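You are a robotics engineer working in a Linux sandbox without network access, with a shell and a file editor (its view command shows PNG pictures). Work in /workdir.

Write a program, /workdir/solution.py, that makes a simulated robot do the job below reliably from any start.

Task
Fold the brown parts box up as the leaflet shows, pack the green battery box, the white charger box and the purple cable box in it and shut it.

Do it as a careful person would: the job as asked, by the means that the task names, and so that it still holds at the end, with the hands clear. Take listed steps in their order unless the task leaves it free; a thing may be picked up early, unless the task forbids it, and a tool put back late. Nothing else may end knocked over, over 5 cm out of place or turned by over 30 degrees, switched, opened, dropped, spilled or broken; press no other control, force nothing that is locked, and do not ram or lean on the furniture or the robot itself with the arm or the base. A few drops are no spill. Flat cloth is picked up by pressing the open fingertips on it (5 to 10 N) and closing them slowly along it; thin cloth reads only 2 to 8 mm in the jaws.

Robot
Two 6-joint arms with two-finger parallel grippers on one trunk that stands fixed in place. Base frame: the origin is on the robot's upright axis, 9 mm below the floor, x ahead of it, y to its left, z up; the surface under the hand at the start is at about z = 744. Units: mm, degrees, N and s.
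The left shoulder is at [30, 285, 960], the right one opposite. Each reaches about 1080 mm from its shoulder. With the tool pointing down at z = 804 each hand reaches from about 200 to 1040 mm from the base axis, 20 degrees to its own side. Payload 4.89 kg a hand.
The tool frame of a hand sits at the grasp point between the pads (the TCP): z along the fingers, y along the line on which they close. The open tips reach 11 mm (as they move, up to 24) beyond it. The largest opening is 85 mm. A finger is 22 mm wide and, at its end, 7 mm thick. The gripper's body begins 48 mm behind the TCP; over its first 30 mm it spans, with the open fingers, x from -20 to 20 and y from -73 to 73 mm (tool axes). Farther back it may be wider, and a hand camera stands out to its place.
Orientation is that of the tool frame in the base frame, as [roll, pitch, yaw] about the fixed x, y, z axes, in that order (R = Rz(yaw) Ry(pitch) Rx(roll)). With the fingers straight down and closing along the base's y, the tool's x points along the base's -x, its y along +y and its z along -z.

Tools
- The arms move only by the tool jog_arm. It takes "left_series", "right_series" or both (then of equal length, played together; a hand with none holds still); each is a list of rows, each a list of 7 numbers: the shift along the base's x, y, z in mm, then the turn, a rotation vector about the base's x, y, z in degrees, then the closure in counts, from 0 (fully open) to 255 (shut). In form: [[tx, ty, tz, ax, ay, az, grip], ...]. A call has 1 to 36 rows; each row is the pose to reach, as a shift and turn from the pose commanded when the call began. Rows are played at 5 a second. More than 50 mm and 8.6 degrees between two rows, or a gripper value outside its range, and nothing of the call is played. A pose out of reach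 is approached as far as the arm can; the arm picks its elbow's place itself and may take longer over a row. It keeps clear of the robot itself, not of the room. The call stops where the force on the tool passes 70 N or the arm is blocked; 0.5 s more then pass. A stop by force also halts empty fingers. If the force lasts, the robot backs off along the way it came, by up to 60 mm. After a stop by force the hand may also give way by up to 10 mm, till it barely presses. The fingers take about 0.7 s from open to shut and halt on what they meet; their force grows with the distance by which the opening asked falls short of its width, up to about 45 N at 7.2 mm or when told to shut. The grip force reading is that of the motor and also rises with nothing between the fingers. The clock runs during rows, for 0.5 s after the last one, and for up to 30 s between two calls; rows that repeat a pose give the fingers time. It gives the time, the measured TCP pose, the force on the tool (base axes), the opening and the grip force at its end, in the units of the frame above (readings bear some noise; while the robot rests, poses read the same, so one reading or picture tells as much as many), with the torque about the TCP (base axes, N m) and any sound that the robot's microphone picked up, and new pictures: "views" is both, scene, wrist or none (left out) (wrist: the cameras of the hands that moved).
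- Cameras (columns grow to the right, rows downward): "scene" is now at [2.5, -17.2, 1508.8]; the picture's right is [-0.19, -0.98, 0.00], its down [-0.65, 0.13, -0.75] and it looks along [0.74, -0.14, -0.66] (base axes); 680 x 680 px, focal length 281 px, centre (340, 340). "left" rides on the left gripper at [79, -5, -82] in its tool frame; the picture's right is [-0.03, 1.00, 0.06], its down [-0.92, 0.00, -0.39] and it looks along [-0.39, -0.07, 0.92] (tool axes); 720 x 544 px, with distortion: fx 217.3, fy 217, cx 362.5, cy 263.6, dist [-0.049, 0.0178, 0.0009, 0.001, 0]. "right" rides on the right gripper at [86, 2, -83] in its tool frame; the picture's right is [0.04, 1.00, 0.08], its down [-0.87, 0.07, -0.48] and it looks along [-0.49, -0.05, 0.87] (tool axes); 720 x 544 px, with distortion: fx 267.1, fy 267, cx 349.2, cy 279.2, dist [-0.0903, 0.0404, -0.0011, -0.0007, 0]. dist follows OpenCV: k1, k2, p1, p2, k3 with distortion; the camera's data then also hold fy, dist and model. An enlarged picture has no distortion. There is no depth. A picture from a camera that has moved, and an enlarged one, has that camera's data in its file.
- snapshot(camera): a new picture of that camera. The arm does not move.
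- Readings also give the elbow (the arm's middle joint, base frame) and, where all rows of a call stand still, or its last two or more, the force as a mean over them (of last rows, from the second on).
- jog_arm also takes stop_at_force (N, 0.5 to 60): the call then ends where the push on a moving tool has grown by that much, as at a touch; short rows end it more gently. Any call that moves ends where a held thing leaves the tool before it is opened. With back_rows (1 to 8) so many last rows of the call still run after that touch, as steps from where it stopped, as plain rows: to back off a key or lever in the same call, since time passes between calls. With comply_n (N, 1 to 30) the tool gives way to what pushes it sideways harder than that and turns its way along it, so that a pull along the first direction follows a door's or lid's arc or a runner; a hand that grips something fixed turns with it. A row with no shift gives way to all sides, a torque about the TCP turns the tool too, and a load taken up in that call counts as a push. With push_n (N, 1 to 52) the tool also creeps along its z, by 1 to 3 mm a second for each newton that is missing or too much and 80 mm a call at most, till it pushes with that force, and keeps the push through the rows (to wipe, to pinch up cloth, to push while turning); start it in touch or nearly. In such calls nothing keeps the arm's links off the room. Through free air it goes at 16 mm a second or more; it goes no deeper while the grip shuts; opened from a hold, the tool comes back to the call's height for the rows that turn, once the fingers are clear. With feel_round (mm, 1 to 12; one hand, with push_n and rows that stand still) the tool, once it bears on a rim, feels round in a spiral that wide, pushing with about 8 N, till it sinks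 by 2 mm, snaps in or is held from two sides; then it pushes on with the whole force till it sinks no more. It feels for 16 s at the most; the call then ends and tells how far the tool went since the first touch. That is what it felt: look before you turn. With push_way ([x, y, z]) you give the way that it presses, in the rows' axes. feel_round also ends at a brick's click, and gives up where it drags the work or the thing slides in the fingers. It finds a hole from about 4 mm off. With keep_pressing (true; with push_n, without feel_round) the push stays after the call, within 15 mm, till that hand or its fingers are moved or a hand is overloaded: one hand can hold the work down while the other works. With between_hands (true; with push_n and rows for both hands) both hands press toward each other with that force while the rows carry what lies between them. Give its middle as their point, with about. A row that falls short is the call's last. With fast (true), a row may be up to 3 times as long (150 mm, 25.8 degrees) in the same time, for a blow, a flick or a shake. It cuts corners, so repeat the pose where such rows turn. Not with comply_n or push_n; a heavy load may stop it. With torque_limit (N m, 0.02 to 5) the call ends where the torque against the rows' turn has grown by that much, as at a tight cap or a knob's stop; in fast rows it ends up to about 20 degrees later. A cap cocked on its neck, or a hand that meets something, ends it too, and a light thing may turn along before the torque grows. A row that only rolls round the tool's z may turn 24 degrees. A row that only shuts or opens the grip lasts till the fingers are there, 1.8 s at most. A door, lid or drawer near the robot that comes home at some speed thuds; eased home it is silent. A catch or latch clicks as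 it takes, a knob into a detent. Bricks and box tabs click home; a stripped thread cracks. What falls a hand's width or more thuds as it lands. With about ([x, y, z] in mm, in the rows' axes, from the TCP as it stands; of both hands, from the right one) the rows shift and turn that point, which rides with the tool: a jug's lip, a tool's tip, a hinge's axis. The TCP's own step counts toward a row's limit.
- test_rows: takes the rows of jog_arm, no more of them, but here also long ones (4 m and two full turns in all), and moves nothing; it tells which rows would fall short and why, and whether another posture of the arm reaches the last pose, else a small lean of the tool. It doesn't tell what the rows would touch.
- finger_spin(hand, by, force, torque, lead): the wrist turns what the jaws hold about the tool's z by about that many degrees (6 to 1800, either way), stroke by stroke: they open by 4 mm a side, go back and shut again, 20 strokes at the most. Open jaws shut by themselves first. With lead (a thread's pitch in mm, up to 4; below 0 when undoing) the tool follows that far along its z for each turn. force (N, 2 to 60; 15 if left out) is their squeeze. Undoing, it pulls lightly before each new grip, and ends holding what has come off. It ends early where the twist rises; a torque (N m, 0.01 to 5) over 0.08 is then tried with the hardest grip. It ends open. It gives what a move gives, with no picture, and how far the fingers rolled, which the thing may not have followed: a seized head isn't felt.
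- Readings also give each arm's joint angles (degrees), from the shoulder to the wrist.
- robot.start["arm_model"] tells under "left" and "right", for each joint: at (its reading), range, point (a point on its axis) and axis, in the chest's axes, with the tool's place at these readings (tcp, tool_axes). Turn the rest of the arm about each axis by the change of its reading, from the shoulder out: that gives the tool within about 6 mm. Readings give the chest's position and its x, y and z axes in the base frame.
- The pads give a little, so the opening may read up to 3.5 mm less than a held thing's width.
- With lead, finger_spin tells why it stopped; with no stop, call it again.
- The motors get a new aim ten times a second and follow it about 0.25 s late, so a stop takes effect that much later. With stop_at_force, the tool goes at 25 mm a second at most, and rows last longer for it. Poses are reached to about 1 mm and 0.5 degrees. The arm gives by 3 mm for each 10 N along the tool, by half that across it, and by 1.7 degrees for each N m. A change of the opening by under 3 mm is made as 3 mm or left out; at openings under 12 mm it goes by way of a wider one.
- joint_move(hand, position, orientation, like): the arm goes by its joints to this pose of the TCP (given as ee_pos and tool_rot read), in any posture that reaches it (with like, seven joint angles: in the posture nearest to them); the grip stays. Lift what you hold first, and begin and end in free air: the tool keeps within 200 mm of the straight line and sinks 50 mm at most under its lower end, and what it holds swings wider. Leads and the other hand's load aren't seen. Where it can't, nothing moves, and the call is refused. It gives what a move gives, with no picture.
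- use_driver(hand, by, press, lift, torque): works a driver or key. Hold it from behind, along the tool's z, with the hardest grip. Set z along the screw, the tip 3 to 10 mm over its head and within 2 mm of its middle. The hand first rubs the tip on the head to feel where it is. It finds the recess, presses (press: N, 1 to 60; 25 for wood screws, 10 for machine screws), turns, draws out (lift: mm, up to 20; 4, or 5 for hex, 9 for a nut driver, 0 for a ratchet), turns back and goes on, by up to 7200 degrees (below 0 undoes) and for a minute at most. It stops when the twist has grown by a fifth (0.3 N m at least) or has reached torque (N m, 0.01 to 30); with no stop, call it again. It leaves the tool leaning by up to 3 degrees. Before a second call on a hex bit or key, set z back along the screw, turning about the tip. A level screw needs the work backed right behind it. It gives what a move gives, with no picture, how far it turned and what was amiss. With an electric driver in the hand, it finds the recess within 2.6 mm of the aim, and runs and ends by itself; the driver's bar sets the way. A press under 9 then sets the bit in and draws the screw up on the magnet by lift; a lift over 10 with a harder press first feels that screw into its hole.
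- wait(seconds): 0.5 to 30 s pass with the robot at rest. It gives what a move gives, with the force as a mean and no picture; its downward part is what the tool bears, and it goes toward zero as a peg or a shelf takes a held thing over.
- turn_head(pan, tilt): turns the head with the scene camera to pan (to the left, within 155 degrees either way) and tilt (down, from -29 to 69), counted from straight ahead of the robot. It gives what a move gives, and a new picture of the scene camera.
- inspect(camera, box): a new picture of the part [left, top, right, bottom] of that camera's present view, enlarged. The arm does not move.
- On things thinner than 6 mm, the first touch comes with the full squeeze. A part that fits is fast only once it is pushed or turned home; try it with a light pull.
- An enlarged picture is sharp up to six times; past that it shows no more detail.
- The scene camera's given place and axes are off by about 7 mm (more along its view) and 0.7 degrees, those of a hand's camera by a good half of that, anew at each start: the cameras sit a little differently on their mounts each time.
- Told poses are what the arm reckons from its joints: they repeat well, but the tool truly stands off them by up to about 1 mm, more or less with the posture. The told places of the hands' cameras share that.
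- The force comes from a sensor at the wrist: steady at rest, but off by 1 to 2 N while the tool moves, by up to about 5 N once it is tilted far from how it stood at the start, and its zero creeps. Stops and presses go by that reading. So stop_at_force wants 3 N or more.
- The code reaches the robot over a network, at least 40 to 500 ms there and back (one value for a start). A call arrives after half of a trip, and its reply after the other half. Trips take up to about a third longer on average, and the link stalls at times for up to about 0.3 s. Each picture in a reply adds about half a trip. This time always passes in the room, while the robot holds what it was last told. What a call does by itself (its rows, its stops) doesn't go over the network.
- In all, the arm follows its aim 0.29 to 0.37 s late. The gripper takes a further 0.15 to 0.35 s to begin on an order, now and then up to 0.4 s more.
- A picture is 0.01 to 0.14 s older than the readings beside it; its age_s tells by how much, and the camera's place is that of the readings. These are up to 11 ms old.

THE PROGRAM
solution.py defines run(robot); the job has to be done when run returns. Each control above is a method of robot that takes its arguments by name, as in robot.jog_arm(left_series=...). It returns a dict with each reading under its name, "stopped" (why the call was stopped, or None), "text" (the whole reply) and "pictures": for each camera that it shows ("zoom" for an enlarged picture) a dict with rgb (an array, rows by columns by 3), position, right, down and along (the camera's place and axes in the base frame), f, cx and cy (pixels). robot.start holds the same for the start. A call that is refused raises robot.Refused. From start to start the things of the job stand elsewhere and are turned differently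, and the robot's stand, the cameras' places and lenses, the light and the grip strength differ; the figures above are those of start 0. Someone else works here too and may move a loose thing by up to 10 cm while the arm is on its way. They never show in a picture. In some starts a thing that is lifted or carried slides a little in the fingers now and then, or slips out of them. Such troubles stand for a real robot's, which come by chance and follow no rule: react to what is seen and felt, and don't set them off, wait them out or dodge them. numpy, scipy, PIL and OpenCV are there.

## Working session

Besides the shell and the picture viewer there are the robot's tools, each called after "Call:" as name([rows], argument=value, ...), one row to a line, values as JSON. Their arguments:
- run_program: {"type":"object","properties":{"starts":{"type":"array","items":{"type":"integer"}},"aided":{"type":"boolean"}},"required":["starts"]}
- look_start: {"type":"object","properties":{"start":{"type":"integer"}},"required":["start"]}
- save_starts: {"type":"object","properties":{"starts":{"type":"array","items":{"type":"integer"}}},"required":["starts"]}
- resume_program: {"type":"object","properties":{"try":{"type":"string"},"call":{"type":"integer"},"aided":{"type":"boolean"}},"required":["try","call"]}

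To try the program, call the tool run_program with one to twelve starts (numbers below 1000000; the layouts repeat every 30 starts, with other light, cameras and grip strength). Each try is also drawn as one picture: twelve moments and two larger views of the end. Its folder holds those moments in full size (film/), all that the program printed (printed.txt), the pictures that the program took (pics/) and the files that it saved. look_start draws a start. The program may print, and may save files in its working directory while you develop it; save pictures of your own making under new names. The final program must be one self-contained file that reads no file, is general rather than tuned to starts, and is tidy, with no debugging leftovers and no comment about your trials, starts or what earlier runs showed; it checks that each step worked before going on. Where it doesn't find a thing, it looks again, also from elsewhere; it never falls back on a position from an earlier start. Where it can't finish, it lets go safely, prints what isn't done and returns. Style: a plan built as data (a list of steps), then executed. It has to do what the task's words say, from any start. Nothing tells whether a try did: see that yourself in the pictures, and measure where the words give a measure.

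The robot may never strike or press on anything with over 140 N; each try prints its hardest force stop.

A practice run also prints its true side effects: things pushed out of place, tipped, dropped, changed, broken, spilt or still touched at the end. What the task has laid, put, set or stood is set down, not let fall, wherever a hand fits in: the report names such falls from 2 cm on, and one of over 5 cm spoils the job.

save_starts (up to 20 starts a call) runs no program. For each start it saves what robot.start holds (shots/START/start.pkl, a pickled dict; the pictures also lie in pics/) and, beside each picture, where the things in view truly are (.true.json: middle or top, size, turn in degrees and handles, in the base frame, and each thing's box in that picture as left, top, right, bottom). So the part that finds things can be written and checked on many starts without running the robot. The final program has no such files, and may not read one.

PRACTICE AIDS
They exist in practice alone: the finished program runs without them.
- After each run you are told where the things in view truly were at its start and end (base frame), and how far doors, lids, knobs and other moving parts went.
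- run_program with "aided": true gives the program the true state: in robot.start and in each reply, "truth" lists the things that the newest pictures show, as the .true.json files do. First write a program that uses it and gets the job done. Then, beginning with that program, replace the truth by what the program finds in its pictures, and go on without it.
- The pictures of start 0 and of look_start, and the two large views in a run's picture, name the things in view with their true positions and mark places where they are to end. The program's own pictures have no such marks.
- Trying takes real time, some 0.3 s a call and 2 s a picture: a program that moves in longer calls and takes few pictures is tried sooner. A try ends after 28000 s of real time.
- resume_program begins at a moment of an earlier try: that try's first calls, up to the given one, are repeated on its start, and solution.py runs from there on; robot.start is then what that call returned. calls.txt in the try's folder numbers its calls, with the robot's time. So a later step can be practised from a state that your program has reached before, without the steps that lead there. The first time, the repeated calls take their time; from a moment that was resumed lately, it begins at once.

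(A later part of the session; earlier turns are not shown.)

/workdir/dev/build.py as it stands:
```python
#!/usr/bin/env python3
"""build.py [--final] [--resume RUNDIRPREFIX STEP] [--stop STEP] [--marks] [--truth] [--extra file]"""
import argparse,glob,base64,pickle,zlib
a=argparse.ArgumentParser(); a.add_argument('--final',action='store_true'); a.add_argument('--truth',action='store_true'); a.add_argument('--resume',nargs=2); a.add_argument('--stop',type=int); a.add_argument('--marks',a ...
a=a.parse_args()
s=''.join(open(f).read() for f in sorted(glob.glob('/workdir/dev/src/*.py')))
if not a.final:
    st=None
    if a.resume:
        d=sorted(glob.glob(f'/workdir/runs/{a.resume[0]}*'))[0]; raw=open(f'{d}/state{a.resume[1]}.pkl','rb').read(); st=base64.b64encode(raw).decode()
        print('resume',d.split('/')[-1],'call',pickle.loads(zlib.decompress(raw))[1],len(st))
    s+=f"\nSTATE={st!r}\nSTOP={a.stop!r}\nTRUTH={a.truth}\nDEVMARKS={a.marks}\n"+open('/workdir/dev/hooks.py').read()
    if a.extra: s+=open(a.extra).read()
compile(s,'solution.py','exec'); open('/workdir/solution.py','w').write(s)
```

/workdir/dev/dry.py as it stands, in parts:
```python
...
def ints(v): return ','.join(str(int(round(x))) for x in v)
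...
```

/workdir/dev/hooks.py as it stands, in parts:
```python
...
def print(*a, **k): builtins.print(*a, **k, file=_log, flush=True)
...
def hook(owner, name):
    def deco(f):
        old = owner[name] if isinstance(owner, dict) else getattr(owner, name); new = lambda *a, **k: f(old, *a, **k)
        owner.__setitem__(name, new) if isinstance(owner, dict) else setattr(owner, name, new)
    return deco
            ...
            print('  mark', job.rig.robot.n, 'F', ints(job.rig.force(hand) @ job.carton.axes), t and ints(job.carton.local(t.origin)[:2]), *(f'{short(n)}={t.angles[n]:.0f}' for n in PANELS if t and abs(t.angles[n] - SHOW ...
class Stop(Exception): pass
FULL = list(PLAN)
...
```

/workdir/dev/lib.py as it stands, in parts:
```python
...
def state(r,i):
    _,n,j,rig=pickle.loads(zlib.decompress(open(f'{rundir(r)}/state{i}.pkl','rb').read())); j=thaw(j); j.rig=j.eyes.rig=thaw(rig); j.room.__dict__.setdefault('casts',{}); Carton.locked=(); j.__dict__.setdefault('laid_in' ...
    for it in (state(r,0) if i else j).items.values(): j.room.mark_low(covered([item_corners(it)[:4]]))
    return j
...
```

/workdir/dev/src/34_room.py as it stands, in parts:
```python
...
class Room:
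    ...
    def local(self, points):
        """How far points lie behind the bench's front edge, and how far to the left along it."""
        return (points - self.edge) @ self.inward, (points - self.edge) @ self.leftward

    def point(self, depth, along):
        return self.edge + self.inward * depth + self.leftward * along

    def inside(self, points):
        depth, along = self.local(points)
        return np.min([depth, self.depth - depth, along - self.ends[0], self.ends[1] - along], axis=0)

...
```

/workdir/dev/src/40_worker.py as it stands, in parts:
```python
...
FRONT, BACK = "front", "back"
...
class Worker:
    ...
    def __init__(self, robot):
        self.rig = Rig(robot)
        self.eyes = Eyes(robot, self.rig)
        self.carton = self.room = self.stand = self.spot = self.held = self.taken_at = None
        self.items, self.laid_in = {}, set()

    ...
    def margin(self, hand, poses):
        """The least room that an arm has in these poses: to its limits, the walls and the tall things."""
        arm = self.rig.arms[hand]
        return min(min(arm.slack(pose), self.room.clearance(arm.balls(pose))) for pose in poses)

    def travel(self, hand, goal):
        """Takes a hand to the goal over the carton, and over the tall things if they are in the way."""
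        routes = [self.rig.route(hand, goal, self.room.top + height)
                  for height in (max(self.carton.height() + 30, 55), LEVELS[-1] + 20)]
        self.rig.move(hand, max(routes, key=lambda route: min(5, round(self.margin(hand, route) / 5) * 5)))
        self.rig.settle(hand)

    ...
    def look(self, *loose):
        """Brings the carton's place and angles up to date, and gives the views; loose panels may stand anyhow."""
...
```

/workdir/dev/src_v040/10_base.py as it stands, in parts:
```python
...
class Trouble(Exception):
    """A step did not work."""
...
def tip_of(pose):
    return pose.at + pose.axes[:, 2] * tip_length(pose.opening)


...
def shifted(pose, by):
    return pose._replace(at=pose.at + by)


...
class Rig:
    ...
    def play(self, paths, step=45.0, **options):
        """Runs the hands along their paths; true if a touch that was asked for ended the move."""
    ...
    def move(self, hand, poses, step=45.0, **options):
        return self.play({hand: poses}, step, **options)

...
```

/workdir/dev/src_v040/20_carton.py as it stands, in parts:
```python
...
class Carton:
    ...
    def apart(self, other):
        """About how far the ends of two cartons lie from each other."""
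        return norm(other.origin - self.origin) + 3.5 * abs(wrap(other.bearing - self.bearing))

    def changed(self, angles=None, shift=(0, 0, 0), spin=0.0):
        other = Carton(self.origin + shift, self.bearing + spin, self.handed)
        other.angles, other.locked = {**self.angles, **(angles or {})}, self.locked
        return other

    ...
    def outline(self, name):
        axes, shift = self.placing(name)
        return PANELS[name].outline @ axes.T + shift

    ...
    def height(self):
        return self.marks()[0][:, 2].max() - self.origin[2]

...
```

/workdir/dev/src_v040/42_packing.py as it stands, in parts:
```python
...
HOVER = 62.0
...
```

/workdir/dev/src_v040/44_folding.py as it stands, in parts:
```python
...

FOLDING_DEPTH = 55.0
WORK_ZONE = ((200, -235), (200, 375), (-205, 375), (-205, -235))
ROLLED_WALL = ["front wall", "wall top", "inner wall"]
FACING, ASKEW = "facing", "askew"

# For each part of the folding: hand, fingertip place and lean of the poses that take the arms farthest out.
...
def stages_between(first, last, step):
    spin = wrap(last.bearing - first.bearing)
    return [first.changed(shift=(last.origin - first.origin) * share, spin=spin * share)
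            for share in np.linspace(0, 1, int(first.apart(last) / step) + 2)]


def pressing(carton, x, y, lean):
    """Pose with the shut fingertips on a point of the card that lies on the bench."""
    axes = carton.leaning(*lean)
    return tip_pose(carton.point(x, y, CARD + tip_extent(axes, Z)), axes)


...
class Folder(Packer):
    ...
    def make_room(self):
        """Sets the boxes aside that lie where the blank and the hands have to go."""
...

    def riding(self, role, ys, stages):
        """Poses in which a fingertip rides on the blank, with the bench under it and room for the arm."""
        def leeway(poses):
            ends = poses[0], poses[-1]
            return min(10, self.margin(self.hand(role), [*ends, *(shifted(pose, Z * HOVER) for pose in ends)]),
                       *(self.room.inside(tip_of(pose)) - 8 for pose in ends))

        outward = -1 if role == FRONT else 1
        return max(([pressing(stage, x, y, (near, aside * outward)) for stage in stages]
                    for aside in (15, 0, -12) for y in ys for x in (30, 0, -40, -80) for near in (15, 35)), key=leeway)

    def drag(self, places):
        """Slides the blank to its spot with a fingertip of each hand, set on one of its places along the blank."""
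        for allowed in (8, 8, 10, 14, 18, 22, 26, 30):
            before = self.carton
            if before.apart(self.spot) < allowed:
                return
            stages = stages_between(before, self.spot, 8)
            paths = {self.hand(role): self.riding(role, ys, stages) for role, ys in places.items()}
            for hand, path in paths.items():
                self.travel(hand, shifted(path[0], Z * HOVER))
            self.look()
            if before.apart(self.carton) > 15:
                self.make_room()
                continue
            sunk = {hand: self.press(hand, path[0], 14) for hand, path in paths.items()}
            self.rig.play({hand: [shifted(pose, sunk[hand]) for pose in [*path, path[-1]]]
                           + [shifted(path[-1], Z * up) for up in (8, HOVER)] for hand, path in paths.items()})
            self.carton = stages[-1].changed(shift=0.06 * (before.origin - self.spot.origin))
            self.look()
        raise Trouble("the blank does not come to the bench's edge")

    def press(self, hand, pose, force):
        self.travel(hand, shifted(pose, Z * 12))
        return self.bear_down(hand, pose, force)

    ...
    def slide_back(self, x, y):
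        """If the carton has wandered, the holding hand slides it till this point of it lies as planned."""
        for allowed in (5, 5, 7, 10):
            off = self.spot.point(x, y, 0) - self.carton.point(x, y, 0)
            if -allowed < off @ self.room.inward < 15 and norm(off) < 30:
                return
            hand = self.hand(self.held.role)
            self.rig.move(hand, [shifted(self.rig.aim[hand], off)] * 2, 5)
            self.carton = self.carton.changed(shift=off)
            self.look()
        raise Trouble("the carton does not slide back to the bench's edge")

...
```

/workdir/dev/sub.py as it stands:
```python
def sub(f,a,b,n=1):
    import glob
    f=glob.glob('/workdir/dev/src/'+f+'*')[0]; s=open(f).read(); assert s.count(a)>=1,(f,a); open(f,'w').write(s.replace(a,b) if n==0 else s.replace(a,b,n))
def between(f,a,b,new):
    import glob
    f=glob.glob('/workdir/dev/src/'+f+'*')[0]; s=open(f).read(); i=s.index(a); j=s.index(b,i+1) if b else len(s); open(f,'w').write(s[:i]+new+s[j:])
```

```bash
cd /workdir/dev && cat sub.py; grep -n "14" dry.py; cat > /tmp/e.py <<'EOF'
exec(open('/workdir/dev/sub.py').read())
sub('44','''        for allowed in (8, 8, 10, 14, 18, 22, 26, 30):
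            before = self.carton
''','''        force = 14
        for allowed in (8, 8, 10, 14, 18, 22, 26, 30):
            before = self.carton
''')
sub('44','self.press(hand, path[0], 14)','self.press(hand, path[0], force)')
sub('44','''            self.carton = stages[-1].changed(shift=0.06 * (before.origin - self.spot.origin))
            self.look()
''','''            self.carton = stages[-1].changed(shift=0.06 * (before.origin - self.spot.origin))
            self.look()
            if self.carton.apart(self.spot) > 8 + 0.4 * before.apart(self.spot):
                force = FIRM_PRESS
''')
sub('44','FOLDING_DEPTH = 55.0\n','FOLDING_DEPTH = 55.0\nFIRM_PRESS = 36.0\n')
EOF
python3 /tmp/e.py; cat > e9.py <<'EOF'
@hook(Folder, 'riding')
def _(old, job, role, ys, stages):
    p = old(job, role, ys, stages); c = stages[0]
    print('  ride', role, ints(c.local(tip_of(p[0]))[:2]), 'go', ints(((tip_of(p[-1]) - tip_of(p[0])) @ c.axes)[:2]), end='')
    return p
EOF
python3 build.py --resume 042_start116 2 --extra e9.py
```

```text
def sub(f,a,b,n=1):
    import glob
    f=glob.glob('/workdir/dev/src/'+f+'*')[0]; s=open(f).read(); assert s.count(a)>=1,(f,a); open(f,'w').write(s.replace(a,b) if n==0 else s.replace(a,b,n))
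def between(f,a,b,new):
    import glob
    f=glob.glob('/workdir/dev/src/'+f+'*')[0]; s=open(f).read(); i=s.index(a); j=s.index(b,i+1) if b else len(s); open(f,'w').write(s[:i]+new+s[j:])
9:    for b in np.arange(43,91,6): add(-14-4*(b>55),14+4*(b>55),h*max(0,1-(b-43)/30),np.interp(b+3,(48,91),(h+27,61+h*.28)),b-d*(b-43)/48,b+6-d*(b-37)/48,1)
10:    add(-20,20,-63,63,91-d,105-d); add(-20,20,-45,45,105-d,125-d); add(-38,38,-40,40,125-d,270-d); add(-54,-30,-20,20,107-d,144-d); add(67,97,-15,15,105-d,140-d); add(20,70,-6,6,120-d,135-d)
35:    if f==14 and h==j.hand(BACK): j.carton=stages_between(j.carton,j.spot,999)[-1]
resume 042_start116 call 62 48524
```

Call:
resume_program(try="042_start116", call=62, aided=true)

```text
start 116: the program ran to its end; ended at 611 s after 362 calls; force stops 0; side effects: order hangs over the edge; picture: runs/045_start116/film.png
truly, at the start (base frame, mm): brown parts box middle [580.0, 494.0, 742.0], turned -123.0 degrees; green battery box middle [984.0, 190.0, 749.0], turned -98.0 degrees; brown parts box inside top [581.0, 493.0, 743.0], turned -123.0 degrees; white charger box middle [711.0, 199.0, 754.0], turned -164.0 degrees; purple cable box middle [505.0, 732.0, 750.0], turned 120.0 degrees; brown parts box front wall middle [491.0, 551.0, 742.0], turned to -0.0 degrees (shut 90.0, open 0.0); brown parts box wall top middle [467.0, 567.0, 742.0], turned to -0.0 degrees (shut 90.0, open 0.0); brown parts box left front ear middle [559.0, 658.0, 742.0], turned to -0.0 degrees (shut 90.0, open 0.0); brown parts box inner wall middle [444.0, 582.0, 742.0], turned to -0.0 degrees (shut 90.0, open 0.0); brown parts box left side middle [649.0, 600.0, 742.0], turned to 0.0 degrees (shut 90.0, open 0.0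); brown parts box right front ear middle [422.0, 445.0, 742.0], turned to -0.0 degrees (shut 90.0, open 0.0); brown parts box back wall middle [669.0, 436.0, 742.0], turned to -0.0 degrees (shut 90.0, open 0.0); brown parts box right side middle [511.0, 387.0, 742.0], turned to 0.0 degrees (shut 90.0, open 0.0); brown parts box left back ear middle [737.0, 543.0, 742.0], turned to 0.0 degrees (shut 90.0, open 0.0); brown parts box right back ear middle [599.0, 330.0, 742.0], turned to 0.0 degrees (shut 90.0, open 0.0); brown parts box lid middle [754.0, 381.0, 742.0], turned to 0.0 degrees (shut 90.0, open 0.0)
truly, at the end (base frame, mm): brown parts box middle [619.0, 319.0, 742.0], turned -137.0 degrees; green battery box middle [629.0, 793.0, 749.0], turned -51.0 degrees; brown parts box inside top [620.0, 318.0, 743.0], turned -137.0 degrees; white charger box middle [388.0, 648.0, 754.0], turned -142.0 degrees; purple cable box middle [505.0, 732.0, 750.0], turned 120.0 degrees; brown parts box right lid wing middle [676.0, 84.0, 742.0], turned to 0.1 degrees (shut 90.0, open 0.0); brown parts box right back ear middle [598.0, 156.0, 742.0], turned to -0.0 degrees (shut 90.0, open 0.0); brown parts box lid middle [760.0, 167.0, 742.0], turned to 0.0 degrees (shut 90.0, open 0.0); brown parts box inner wall middle [508.0, 437.0, 743.0], turned to -0.0 degrees (shut 90.0, open 0.0); brown parts box right front ear middle [453.0, 310.0, 742.0], turned to 0.0 degrees (shut 90.0, open 0.0); brown parts box lid flap middle [827.0, 95.0, 742.0], turned to 0.1 degrees (shut 90.0, open 0.0); brown parts box wall top middle [527.0, 417.0, 742.0], turned to 0.5 degrees (shut 90.0, open 0.0); brown parts box back wall middle [691.0, 241.0, 742.0], turned to -0.0 degrees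 (shut 90.0, open 0.0); brown parts box front wall middle [547.0, 396.0, 742.0], turned to -0.0 degrees (shut 90.0, open 0.0); brown parts box right side middle [526.0, 232.0, 742.0], turned to 0.0 degrees (shut 90.0, open 0.0); brown parts box left lid wing middle [849.0, 245.0, 742.0], turned to 0.2 degrees (shut 90.0, open 0.0)
truly, parts that move: brown parts box front wall turns from 90 (shut) to 0 (open) degrees: -0 at the start, -0.1 to -0 on the way, -0 at the end; brown parts box wall top turns from 90 (shut) to 0 (open) degrees: -0 at the start, -0 to 0.5 on the way, 0.5 at the end; brown parts box left front ear turns from 90 (shut) to 0 (open) degrees: -0 at the start, -0 to -0 on the way, 0 at the end; brown parts box inner wall turns from 90 (shut) to 0 (open) degrees: -0 at the start, -0 to -0 on the way, -0 at the end; brown parts box left side turns from 90 (shut) to 0 (open) degrees: 0 at the start, 0 to 0 on the way, 0 at the end; brown parts box right front ear turns from 90 (shut) to 0 (open) degrees: -0 at the start, -0 to -0 on the way, 0 at the end; brown parts box back wall turns from 90 (shut) to 0 (open) degrees: -0 at the start, -0 to -0 on the way, -0 at the end; brown parts box right side turns from 90 (shut) to 0 (open) degrees: 0 at the start, 0 to 0 on the way, 0 at the end
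```

```bash
cd /workdir/dev && cat ../runs/045_start116/log.txt | cut -c1-170 | head -90
```

```text
  ride front 30,-110 go 114,136  ride back 30,110 go 183,125  look 78 a95 mv -51,-72,13
  ride front 30,-110 go 48,65  ride back 30,110 go 97,59  look 93 a97 mv -19,-19,5
  ride front 30,-110 go 15,20  ride back 30,110 go 33,20  look 107 a97 mv -20,-23,5
  ride front 30,-110 go 14,20  ride back 30,110 go 33,19  look 121 a97 mv -20,-22,5
  ride front 30,-110 go 14,20  ride back 30,110 go 32,19  look 135 a97 mv -20,-22,5
  ride front 30,-110 go 14,20  ride back 30,110 go 32,19  look 149 a97 mv -20,-22,5
  ride front 30,-110 go 14,19  ride back 30,110 go 32,19  look 163 a96 mv -20,-22,5
  ride front 30,-110 go 14,19  ride back 30,110 go 32,19  look 177 a97 mv -20,-21,5
slide the blank there: the blank does not come to the bench's edge
  ride front 30,-110 go 13,19  ride back 30,110 go 31,18  look 199 a97 mv -20,-21,5
  ride front 30,-110 go 14,19  ride back 30,110 go 31,18  look 213 a97 mv -19,-21,5
  ride front 30,-110 go 14,19  ride back 30,110 go 31,18  look 227 a96 mv -19,-21,5
  ride front 30,-110 go 13,18  ride back 30,110 go 31,18  look 241 a97 mv -19,-21,5
  ride front 30,-110 go 13,18  ride back 30,110 go 31,18  look 255 a96 mv -19,-20,4
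  ride front 30,-110 go 13,18  ride back 30,110 go 31,17  look 269 a97 mv -19,-20,4
  ride front 30,-110 go 13,18  ride back 30,110 go 30,17  look 283 a97 mv -19,-20,4
  ride front 30,-110 go 13,18  ride back 30,110 go 30,17  look 297 a97 mv -19,-20,4
slide the blank there: the blank does not come to the bench's edge
  ride front 30,-110 go 13,17  ride back 30,110 go 30,16  look 319 a97 mv -19,-20,4
  ride front 30,-110 go 13,17  ride back 30,110 go 30,17  look 333 a96 mv -19,-19,4
  ride front 30,-110 go 13,17  ride back 30,110 go 29,17  look 347 a97 mv -18,-19,4
  ride front 30,-110 go 13,17  ride back 30,110 go 29,16  look 361 a97 mv -18,-19,4
  ride front 30,-110 go 13,17  ride back 30,110 go 29,16  look 375 a96 mv -18,-19,4
  ride front 30,-110 go 12,17  ride back 30,110 go 29,16  look 389 a96 mv -18,-19,4
  ride front 30,-110 go 12,16  ride back 30,110 go 29,16  look 403 a97 mv -18,-18,4
  ride front 30,-110 go 12,16  ride back 30,110 go 29,15  look 417 a97 mv -18,-18,4
slide the blank there: the blank does not come to the bench's edge
Not done: slide the blank there; clear the room round it; break the far side's crease; fold the near side up; fold the far side up; turn the near front ear in; turn the f
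```

```bash
cd /workdir/dev; cat > /tmp/e.py <<'EOF'
exec(open('/workdir/dev/sub.py').read())
sub('44','FIRM_PRESS = 36.0\n','')
sub('44','FACING, ASKEW = "facing", "askew"\n','INNER_CORNERS = {FRONT: (110, -150), BACK: (106, 293)}\nFACING, ASKEW = "facing", "askew"\n')
between('44','    def riding(self','    def press(self','''    def room_along(self, role, path):
        return min(10, self.margin(self.hand(role), [shifted(path[end], Z * up) for end in (0, -1) for up in (0, HOVER)]))

    def riding(self, role, ys, stages):
        """Poses in which a fingertip rides on the blank, with the bench under it and room for the arm."""
        def leeway(path):
            return min(self.room_along(role, path), *(self.room.inside(tip_of(path[end])) - 8 for end in (0, -1)))

        outward = -1 if role == FRONT else 1
        return max(([pressing(stage, x, y, (near, aside * outward)) for stage in stages]
                    for aside in (15, 0, -12) for y in ys for x in (30, 0, -40, -80) for near in (15, 35)), key=leeway)

    def hooking(self, role, stages):
        """Poses in which a fingertip pushes the blank along from an inner corner of its outline."""
        x, y = INNER_CORNERS[role]
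        side = np.sign((stages[-1].point(x, y, 0) - stages[0].point(x, y, 0)) @ self.room.inward)
        return max(([pressing(stage, side * (x + 5 * (stage is stages[0])), y, (near, aside)) for stage in stages]
                    for aside in (0, 12, -12) for near in (15, 25)), key=lambda path: self.room_along(role, path))

    def drag(self, places):
        """Slides the blank to its spot with a fingertip of each hand: on it, or if they slip, against its edges."""
        slippery = False
        for allowed in (8, 8, 10, 14, 18, 22, 26, 30):
            before = self.carton
            if before.apart(self.spot) < allowed:
                return
            stages = stages_between(before, self.spot, 8)
            paths = {self.hand(role): self.hooking(role, stages) if slippery else self.riding(role, ys, stages)
                     for role, ys in places.items()}
            for hand, path in paths.items():
                self.travel(hand, shifted(path[0], Z * HOVER))
            self.look()
            if before.apart(self.carton) > 15:
                self.make_room()
                continue
            sunk = {hand: self.lower(hand, path[0], 8 if slippery else 14) for hand, path in paths.items()}
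            self.rig.play({hand: [shifted(pose, sunk[hand]) for pose in [*path, path[-1]]]
                           + [shifted(path[-1], Z * up) for up in (8, HOVER)] for hand, path in paths.items()})
            self.carton = stages[-1].changed(shift=0.06 * (before.origin - self.spot.origin))
            self.look()
            left_behind = self.carton.apart(self.spot) > 8 + 0.4 * before.apart(self.spot)
            if left_behind and not slippery and self.carton.height() < 20:
                # Fingers that slip cannot undo its later creep from the edge, so it goes a little farther out.
                slippery, self.spot = True, self.spot.changed(shift=-5 * self.room.inward)
        raise Trouble("the blank does not come to the bench's edge")

    def lower(self, hand, pose, force):
        """Like press, but in front of the bench the fingertips just dip below the card."""
        if self.room.inside(tip_of(pose)) > 0:
            return self.press(hand, pose, force)
        self.rig.move(hand, [shifted(pose, -Z * 12)], 15)
        return -Z * 12

''')
sub('44','for allowed in (5, 5, 7, 10):','for allowed in (5, 5, 7, 10, 15):')
EOF
python3 /tmp/e.py; awk 'length>120' src/*.py; cat >> e9.py <<'EOF'
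@hook(Folder, 'hooking')
def _(old, job, role, stages):
    p = old(job, role, stages); c = stages[0]
    print('  hook', role, ints(c.local(tip_of(p[0]))[:2]), 'go', ints(((tip_of(p[-1]) - tip_of(p[0])) @ c.axes)[:2]), 'room', round(job.room_along(role, p)), end='')
    return p
EOF
python3 build.py --resume 042_start116 2 --extra e9.py
```

```text
        return min(10, self.margin(self.hand(role), [shifted(path[end], Z * up) for end in (0, -1) for up in (0, HOVER)]))
resume 042_start116 call 62 48524
```

Call:
resume_program(try="042_start116", call=62, aided=true)

```text
start 116: the program ran to its end; ended at 255 s after 77 calls; force stops 0; side effects: none; picture: runs/046_start116/film.png
truly, at the start (base frame, mm): brown parts box middle [580.0, 494.0, 742.0], turned -123.0 degrees; green battery box middle [984.0, 190.0, 749.0], turned -98.0 degrees; brown parts box inside top [581.0, 493.0, 743.0], turned -123.0 degrees; white charger box middle [711.0, 199.0, 754.0], turned -164.0 degrees; purple cable box middle [505.0, 732.0, 750.0], turned 120.0 degrees; brown parts box front wall middle [491.0, 551.0, 742.0], turned to -0.0 degrees (shut 90.0, open 0.0); brown parts box wall top middle [467.0, 567.0, 742.0], turned to -0.0 degrees (shut 90.0, open 0.0); brown parts box left front ear middle [559.0, 658.0, 742.0], turned to -0.0 degrees (shut 90.0, open 0.0); brown parts box inner wall middle [444.0, 582.0, 742.0], turned to -0.0 degrees (shut 90.0, open 0.0); brown parts box left side middle [649.0, 600.0, 742.0], turned to 0.0 degrees (shut 90.0, open 0.0); brown parts box right front ear middle [422.0, 445.0, 742.0], turned to -0.0 degrees (shut 90.0, open 0.0); brown parts box back wall middle [669.0, 436.0, 742.0], turned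 to -0.0 degrees (shut 90.0, open 0.0); brown parts box right side middle [511.0, 387.0, 742.0], turned to 0.0 degrees (shut 90.0, open 0.0); brown parts box left back ear middle [737.0, 543.0, 742.0], turned to 0.0 degrees (shut 90.0, open 0.0); brown parts box right back ear middle [599.0, 330.0, 742.0], turned to 0.0 degrees (shut 90.0, open 0.0); brown parts box lid middle [754.0, 381.0, 742.0], turned to 0.0 degrees (shut 90.0, open 0.0)
truly, at the end (base frame, mm): brown parts box middle [613.0, 342.0, 742.0], turned -132.0 degrees; green battery box middle [629.0, 793.0, 749.0], turned -51.0 degrees; brown parts box inside top [614.0, 341.0, 743.0], turned -132.0 degrees; white charger box middle [388.0, 648.0, 754.0], turned -142.0 degrees; purple cable box middle [505.0, 732.0, 750.0], turned 120.0 degrees; brown parts box right lid wing middle [691.0, 113.0, 742.0], turned to 0.1 degrees (shut 90.0, open 0.0); brown parts box right back ear middle [606.0, 177.0, 742.0], turned to 0.0 degrees (shut 90.0, open 0.0); brown parts box inner wall middle [493.0, 450.0, 742.0], turned to -0.0 degrees (shut 90.0, open 0.0); brown parts box right front ear middle [449.0, 319.0, 742.0], turned to 0.0 degrees (shut 90.0, open 0.0); brown parts box wall top middle [514.0, 431.0, 742.0], turned to 0.2 degrees (shut 90.0, open 0.0); brown parts box front wall middle [535.0, 412.0, 742.0], turned to -0.0 degrees (shut 90.0, open 0.0); brown parts box lid middle [768.0, 203.0, 742.0], turned to 0.0 degrees (shut 90.0, open 0.0); brown parts box lid flap middle [840.0, 137.0, 742.0], turned to 0.1 degrees (shut 90.0, open 0.0); brown parts box back wall middle [692.0, 271.0, 742.0], turned to -0.0 degrees (shut 90.0, open 0.0); brown parts box right side middle [528.0, 247.0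, 742.0], turned to 0.0 degrees (shut 90.0, open 0.0); brown parts box left front ear middle [619.0, 507.0, 742.0], turned to 0.0 degrees (shut 90.0, open 0.0)
truly, parts that move: brown parts box front wall turns from 90 (shut) to 0 (open) degrees: -0 at the start, -0 to -0 on the way, -0 at the end; brown parts box wall top turns from 90 (shut) to 0 (open) degrees: -0 at the start, -0 to 0.2 on the way, 0.2 at the end; brown parts box left front ear turns from 90 (shut) to 0 (open) degrees: -0 at the start, -0 to 0.1 on the way, 0 at the end; brown parts box inner wall turns from 90 (shut) to 0 (open) degrees: -0 at the start, -0 to -0 on the way, -0 at the end; brown parts box left side turns from 90 (shut) to 0 (open) degrees: 0 at the start, 0 to 0 on the way, 0 at the end; brown parts box right front ear turns from 90 (shut) to 0 (open) degrees: -0 at the start, -0 to 0.1 on the way, 0 at the end; brown parts box back wall turns from 90 (shut) to 0 (open) degrees: -0 at the start, -0 to -0 on the way, -0 at the end; brown parts box right side turns from 90 (shut) to 0 (open) degrees: 0 at the start, 0 to 0 on the way, 0 at the end
```

```bash
cd /workdir/dev && cat ../runs/046_start116/log.txt | cut -c1-170 | head -60
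```

```text
  ride front 30,-110 go 114,136  ride back 30,110 go 183,125  look 79 a96 mv -57,-86,14
  hook front -115,-150 go 61,108 room 10  hook back -111,293 go 166,95 room -97   NOTE 81 right hand out of reach, approached as far as the arm can row 7 (row 7: joint 3 
slide the blank there: a move of the right hand fell short: out of reach
  ride front 30,-110 go 61,74  ride back 30,110 go 113,67  look 104 a97 mv -40,-49,10
  hook front -115,-150 go 38,67 room 10  hook back -111,293 go 117,59 room -56   NOTE 106 right hand out of reach, approached as far as the arm can row 7 (row 7: joint 3 
slide the blank there: a move of the right hand fell short: out of reach
  ride front 0,-110 go 38,47  ride back 0,110 go 77,43  look 129 a96 mv -36,-37,9
  hook front -115,-150 go 32,53 room 10  hook back -111,293 go 103,46 room -42   NOTE 131 right hand out of reach, approached as far as the arm can row 7 (row 7: joint 3 
slide the blank there: a move of the right hand fell short: out of reach
   NOTE 132 right hand out of reach, approached as far as the arm can row 1 (row 1: joint 3 at its end (1 is at the shoulder); short by 11.0
Not done: slide the blank there; clear the room round it; break the far side's crease; fold the near side up; fold the far side up; turn the near front ear in; turn the f
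```

```bash
cd /workdir/dev && sed -n 60,148p src/32_fitting.py; sed -n 85,136p src/30_cameras.py
```

```text
    """The visible marks, and for each from -1 to 1 how clearly an edge of card shows there."""
    marks, scores = [], []
    for view in views:
        shown, _, _, tones = edge_profiles(view, carton, 1.5)
        on_card = tones[..., WARM].max(1) > 0.7 * view.card_warmth
        marks.append(shown)
        scores.append(2 * on_card * np.clip(edge_strength(tones).max(1) / 0.06 - 0.4, 0, 1) - 1)
    return np.concatenate(marks), np.concatenate(scores)


def agreement(views, carton):
    """The share of the carton's visible edges that show where they should."""
    scores = support(views, carton)[1]
    return np.sum(scores > 0) / max(len(scores), 80)


def calibrate(views, blank, felt=False):
    """Fits the flat blank's place and the cameras' mounting errors to all views at once."""
    play = np.concatenate([(50, 50, 0.1 if felt else 12, 10), *MOUNT_PLAY.values()])

    def apply(values):
        mounts = dict(zip(MOUNT_PLAY, values[4:].reshape(-1, 6)))
        for view in views:
            view.mounted(mounts[view.camera])
        return blank.changed(shift=values[:3], spin=values[3]), mounts

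    def misses(values):
        return np.append(0.3 * softened(edge_misses(views, apply(values)[0], matches), reach / 5), values / play)

    values = np.zeros(len(play))
    for reach in (30, 20, 12, 7, 4):
        matches = [match_edges(view, apply(values)[0], reach) for view in views]
        values = optimize.least_squares(misses, values, method="lm", x_scale=play, ftol=1e-3).x
    return apply(values)


def refine(views, carton, names, reaches):
    """Fits the carton's place, and the angles of these panels, to the edges near by."""
    play = vec(15, 15, 5, *[8] * len(names))

    def apply(values):
        angles = {name: carton.angles[name] + more for name, more in zip(names, values[3:])}
        return carton.changed(angles, (*values[:2], 0), values[2])

    def misses(values):
        return np.append(0.5 * softened(edge_misses(views, apply(values), matches), reach / 4), values / play)

    values = np.zeros(len(play))
    for reach in reaches:
        matches = [match_edges(view, apply(values), reach) for view in views]
        values = optimize.least_squares(misses, values, method="lm", x_scale=play, ftol=1e-3).x
    return apply(values)


def scan(views, carton, name):
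    """Tries all angles of one crease and keeps the one that the views bear out best."""
    def score(angle):
        return support(views, carton.changed({name: angle}))[1].sum() - abs(angle - carton.angles[name]) / 25

    return carton.changed({name: max(SWINGS.get(name, range(-4, 112, 2)), key=score)})


def seek(view, carton):
    """The place, up to 14 cm off, at which no edge of the carton stands out from the card in a view."""
    card = opened(view.tones[..., WARM] > 0.8 * view.card_warmth, 3)
    outside = cv2.distanceTransform(np.uint8(~card), cv2.DIST_L2, 3).clip(0, np.where(view.clear > 0.5, 25, 4))
    shifts = np.array([(x, y, 0) for x in range(-140, 141, 7) for y in range(-140, 141, 7)])
    found = []
    for spin in range(-36, 37, 3):
        pixels = view.pixels(carton.changed(spin=spin).marks()[0][::3] + shifts[:, None])
        cost = ndimage.map_coordinates(outside, pixels.T[::-1], order=0, cval=6).mean(0)
        found.append((cost.min(), spin, cost.argmin()))
    _, spin, index = min(found)
    return carton.changed(shift=shifts[index], spin=spin)


def track(views, carton, loose):
    """The carton as the views show it; the angles of the loose panels may be far from those expected."""
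    def fit(guess):
        guess = refine(views, guess, [], (14, 8, 5))
        for name in loose:
            guess = scan(views, guess, name)
        bent = [name for name, angle in guess.angles.items() if abs(angle) > 4 and name not in carton.locked]
        return refine(views, guess, bent, (8, 5, 3))

    fits = [fit(carton)]
    if agreement(views, fits[0]) < 0.75:
        fits += [fit(fits[0]), fit(seek(views[0], carton))]
    return max(fits, key=lambda found: support(views, found)[1].sum())

CELL = 4.0
MAP_CORNER = vec(100, -1200)
MAP_SHAPE = (330, 600)


def map_points(height):
    """Middles of the cells of a level map of the robot's surroundings."""
    return np.dstack([np.moveaxis(np.indices(MAP_SHAPE), 0, 2) * CELL + MAP_CORNER, np.full(MAP_SHAPE, height)])


def covered(outlines, corner=MAP_CORNER, shape=MAP_SHAPE):
    """The cells under these outlines."""
    cells = np.zeros(shape, np.uint8)
    for outline in outlines:
        cv2.fillConvexPoly(cells, np.int32((outline[:, :2] - corner)[:, ::-1] / CELL * 16), 1, shift=4)
    return cells > 0


def distance_from(cells):
    return np.minimum(cv2.distanceTransform(np.uint8(~cells), cv2.DIST_L2, 5), max(MAP_SHAPE)) * CELL


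def opened(cells, size):
    return cv2.morphologyEx(np.uint8(cells), cv2.MORPH_OPEN, np.ones((size, size), np.uint8)) > 0


def closed(cells, size):
    return ~opened(~cells, size)


def spot_blank(views, height):
    """The flat blank, found as a shape that is warmer in colour than what lies round it."""
    total, count = np.zeros(MAP_SHAPE), np.zeros(MAP_SHAPE)
    for view in views:
        tones, clear = view.tones_at(map_points(height))
        if clear.sum() > 5000:
            cool, warm = np.percentile(tones[clear, WARM], (8, 98))
            total += clear * np.clip((tones[..., WARM] - cool) / (warm - cool), 0, 1) ** 2
            count += clear
    warmth = np.float32((total + 0.01) / (count + 0.04))
    found = []
    for bearing in range(0, 360, 3):
        blank = Carton((0, 0, height), bearing, 1)
        inside = covered(map(blank.outline, PANELS), -94 * CELL, (189, 189))
        ring = ~inside & (distance_from(inside) < 28)
        rim = inside & (distance_from(~inside) < 28)
        pattern = 0.5 * (inside / inside.sum() + rim / rim.sum()) - ring / ring.sum()
        _, score, _, cell = cv2.minMaxLoc(cv2.filter2D(warmth, -1, np.float32(pattern)))
        found.append((score, bearing, cell))
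    score, bearing, cell = max(found)
    return Carton((*(MAP_CORNER + vec(*cell[::-1]) * CELL), height), bearing, 1), score
```

```bash
cd /workdir/dev && cat > /tmp/e.py <<'EOF'
exec(open('/workdir/dev/sub.py').read())
sub('44','INNER_CORNERS = {FRONT: (110, -150), BACK: (106, 293)}','INNER_CORNERS = {FRONT: [(110, -150)], BACK: [(106, 293), (132, 144)]}')
sub('40','self.items, self.laid_in = {}, set()','self.items, self.laid_in, self.slippery = {}, set(), False')
between('44','    def room_along(self','    def press(self','''    def room_along(self, role, path):
        ends = [shifted(path[end], Z * up) for end in (0, -1) for up in (0, HOVER)]
        return min(10, self.margin(self.hand(role), ends))

    def riding(self, role, ys, stages):
        """Poses in which a fingertip rides on the blank, with the bench under it and room for the arm."""
        def leeway(path):
            return min(self.room_along(role, path), *(self.room.inside(tip_of(path[end])) - 8 for end in (0, -1)))

        outward = -1 if role == FRONT else 1
        return max(([pressing(stage, x, y, (near, aside * outward)) for stage in stages]
                    for aside in (15, 0, -12) for y in ys for x in (30, 0, -40, -80) for near in (15, 35)), key=leeway)

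    def hooking(self, role, stages):
        """Poses in which a fingertip pushes the flat blank along from an inner corner of its outline."""
        def path(x, y, lean):
            side = np.sign((stages[-1].point(0, y, 0) - stages[0].point(0, y, 0)) @ self.room.inward)
            return [pressing(stage, side * (x + 7 * (stage is stages[0])), y, lean) for stage in stages]

        return max((path(*corner, (near, aside)) for corner in INNER_CORNERS[role] for aside in (0, 12, -12)
                    for near in (15, 25)), key=lambda poses: self.room_along(role, poses))

    def stroke(self, places, stages):
        """The fingertips' paths: on the blank, or against its edges if they have slipped on it."""
        if self.slippery and self.carton.height() < 20:
            paths = {role: self.hooking(role, stages) for role in places}
            if all(self.room_along(role, path) > 0 for role, path in paths.items()):
                return paths
        return {role: self.riding(role, ys, stages) for role, ys in places.items()}

    def drag(self, places):
        """Slides the blank to its spot stroke by stroke, with a fingertip of each hand."""
        for allowed in (8, 8, 8, 8, 8, 10, 12, 15, 18, 22, 26, 30):
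            before = self.carton
            if before.apart(self.spot) < allowed:
                return
            stages = stages_between(before, self.spot, 8)[:21]
            paths = {self.hand(role): path for role, path in self.stroke(places, stages).items()}
            for hand, path in paths.items():
                self.travel(hand, shifted(path[0], Z * HOVER))
            self.look()
            if before.apart(self.carton) > 15:
                self.make_room()
                continue
            sunk = {hand: self.lower(hand, path[0]) for hand, path in paths.items()}
            self.rig.play({hand: [shifted(pose, sunk[hand]) for pose in [*path, path[-1]]]
                           + [shifted(path[-1], Z * up) for up in (8, HOVER)] for hand, path in paths.items()})
            self.carton = stages[-1].changed(shift=0.06 * (before.origin - stages[-1].origin))
            self.look()
            if not self.slippery and self.carton.apart(stages[-1]) > 8 + 0.4 * before.apart(stages[-1]):
                # Fingers that slip cannot undo its later creep from the edge, so it goes a little farther out.
                self.slippery, self.spot = True, self.spot.changed(shift=-5 * self.room.inward)
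        raise Trouble("the blank does not come to the bench's edge")

    def lower(self, hand, pose):
        """Sets the fingertips on the card or the bench; in front of the bench they dip below the card."""
        if self.room.inside(tip_of(pose)) > 0 or not self.slippery:
            return self.press(hand, pose, 14)
        self.rig.move(hand, [shifted(pose, -Z * 12)], 15)
        return -Z * 12

''')
EOF
python3 /tmp/e.py; awk 'length>120' src/*.py; sed -n 25,60p dry.py
```

```text
            if len(rows)==1: note('hands',(np.linalg.norm(b[:,None,:3]-other[:,:3],axis=2)-b[:,None,3]-other[:,3]).min(),at)
            if TRAVEL[0] and p is not R[0]: note(role+' travel',dist(p,M).min()+3,at)
        rig.aim[h]=R[-1]
    return False
Rig.play=play; Rig.settle=lambda s,h:None; Rig.pose=lambda s,h,old=Rig.pose:s.aim[h] if J[0] else old(s,h)
Rig.opening=lambda s,h,old=Rig.opening:s.aim[h].opening+3 if J[0] else old(s,h)
def trav(j,h,g,old=Worker.travel): TRAVEL[0]=1; old(j,h,g); TRAVEL[0]=0
Worker.travel=trav; Worker.look=lambda j,*a:None; shows=lambda *a:True
def bear(j,h,p,f):
    j.rig.move(h,[p]); j.rig.clicks=2
    if f==14 and h==j.hand(BACK): j.carton=stages_between(j.carton,j.spot,999)[-1]
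    return Z*0
Folder.bear_down=bear; Packer.search=lambda j,*n:j.park(FRONT,BACK)
def slide(j,n):
    hand,pose,shift=next(j.slides(n),[None]*3)
    if not hand: raise Trouble('no hand '+n)
    j.travel(hand,short_of(pose)); j.rig.move(hand,[shifted(pose,Z*12),pose,shifted(pose,shift)],20); j.rise(hand,HOVER); j.items[n]=j.items[n]._replace(at=j.items[n].at+shift); j.park(FRONT,BACK); print(' S'+n[0],end='')
Packer.slide=slide
for s in sys.argv[2:]:
    J[0]=None
    if s.isdigit(): j=staged(int(s)); j.room.from_tall[:]=500; j.room.from_slender[:]=500
    else: j=state(s,0)
    c=j.carton
    J[0]=j; j.see_item=lambda n,*a:j.items[n]; j.eyes.whole=lambda h:None; j.room.balanced=lambda v:v; CLOCK[0]=0; print('\n',s,end='')
    j.stand=None
    for pos,step in list(enumerate(PLAN))[1:]:
        if step.stand not in (None,j.stand): continue
        i=100+pos if step.stand==ASKEW else sum(q.stand!=ASKEW for q in PLAN[:pos])
        if step.skill.__name__ in os.environ.get('SKIP',''): continue
        if i==1: j.overlook(c.point(0,70,0),180); j.overlook(c.point(0,70,0),0)
        t0=time.time(); j.rig.clicks=2
        try: carry_out(j,step)
        except Trouble as t: print(f' [{i}] TROUBLE',str(t)[:30],end='')
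        if step.skill.__name__.startswith('choose') and j.spot: print('  spot',ints(j.spot.origin[:2] if j.stand==FACING else j.room.local(j.spot.origin)),''.join(n[0] for n in j.lying_in(j.work_area(j.spot))),end='')
        bad='; '.join(f'{k} {v:.0f}'+f'@{i}'*('V' in os.environ) for k,(v,i) in REP.items() if v<float(sys.argv[1])); REP.clear()
        if bad: print(f' [{i}]',bad,end='')
```

```bash
cd /workdir/dev && sed -i 's/stages_between(j.carton,j.spot,999)\[-1\]/stages_between(j.carton,j.spot,8)[:21][-1]/' dry.py && sed -i "s/j.__dict__.setdefault('laid_in',set());/j.__dict__.setdefault('laid_in',set()); j.__dict__.setdefault('slippery',False);/" lib.py && sed -i "s/^class Stop(Exception): pass/class Stop(Exception): pass\nWorker.slippery = False/" hooks.py && cat > e9.py <<'EOF'
@hook(Folder, 'stroke')
def _(old, job, places, stages):
    P = old(job, places, stages); c = stages[0]
    print('  ', *(f'{role[0]} {ints(c.local(tip_of(p[0]))[:2])} go {ints(((tip_of(p[-1]) - tip_of(p[0])) @ c.axes)[:2])}' for role, p in P.items()), end='')
    return P if job.slippery or job.stand == ASKEW else {r: [p[0]] * 3 for r, p in P.items()}
@hook(Folder, 'slide_back')
def _(old, job, x, y):
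    print('  off', ints(((job.spot.point(x, y, 0) - job.carton.point(x, y, 0)) @ job.spot.axes)[:2]), end='')
EOF
python3 build.py --extra e9.py
```

```text
(no output)
```

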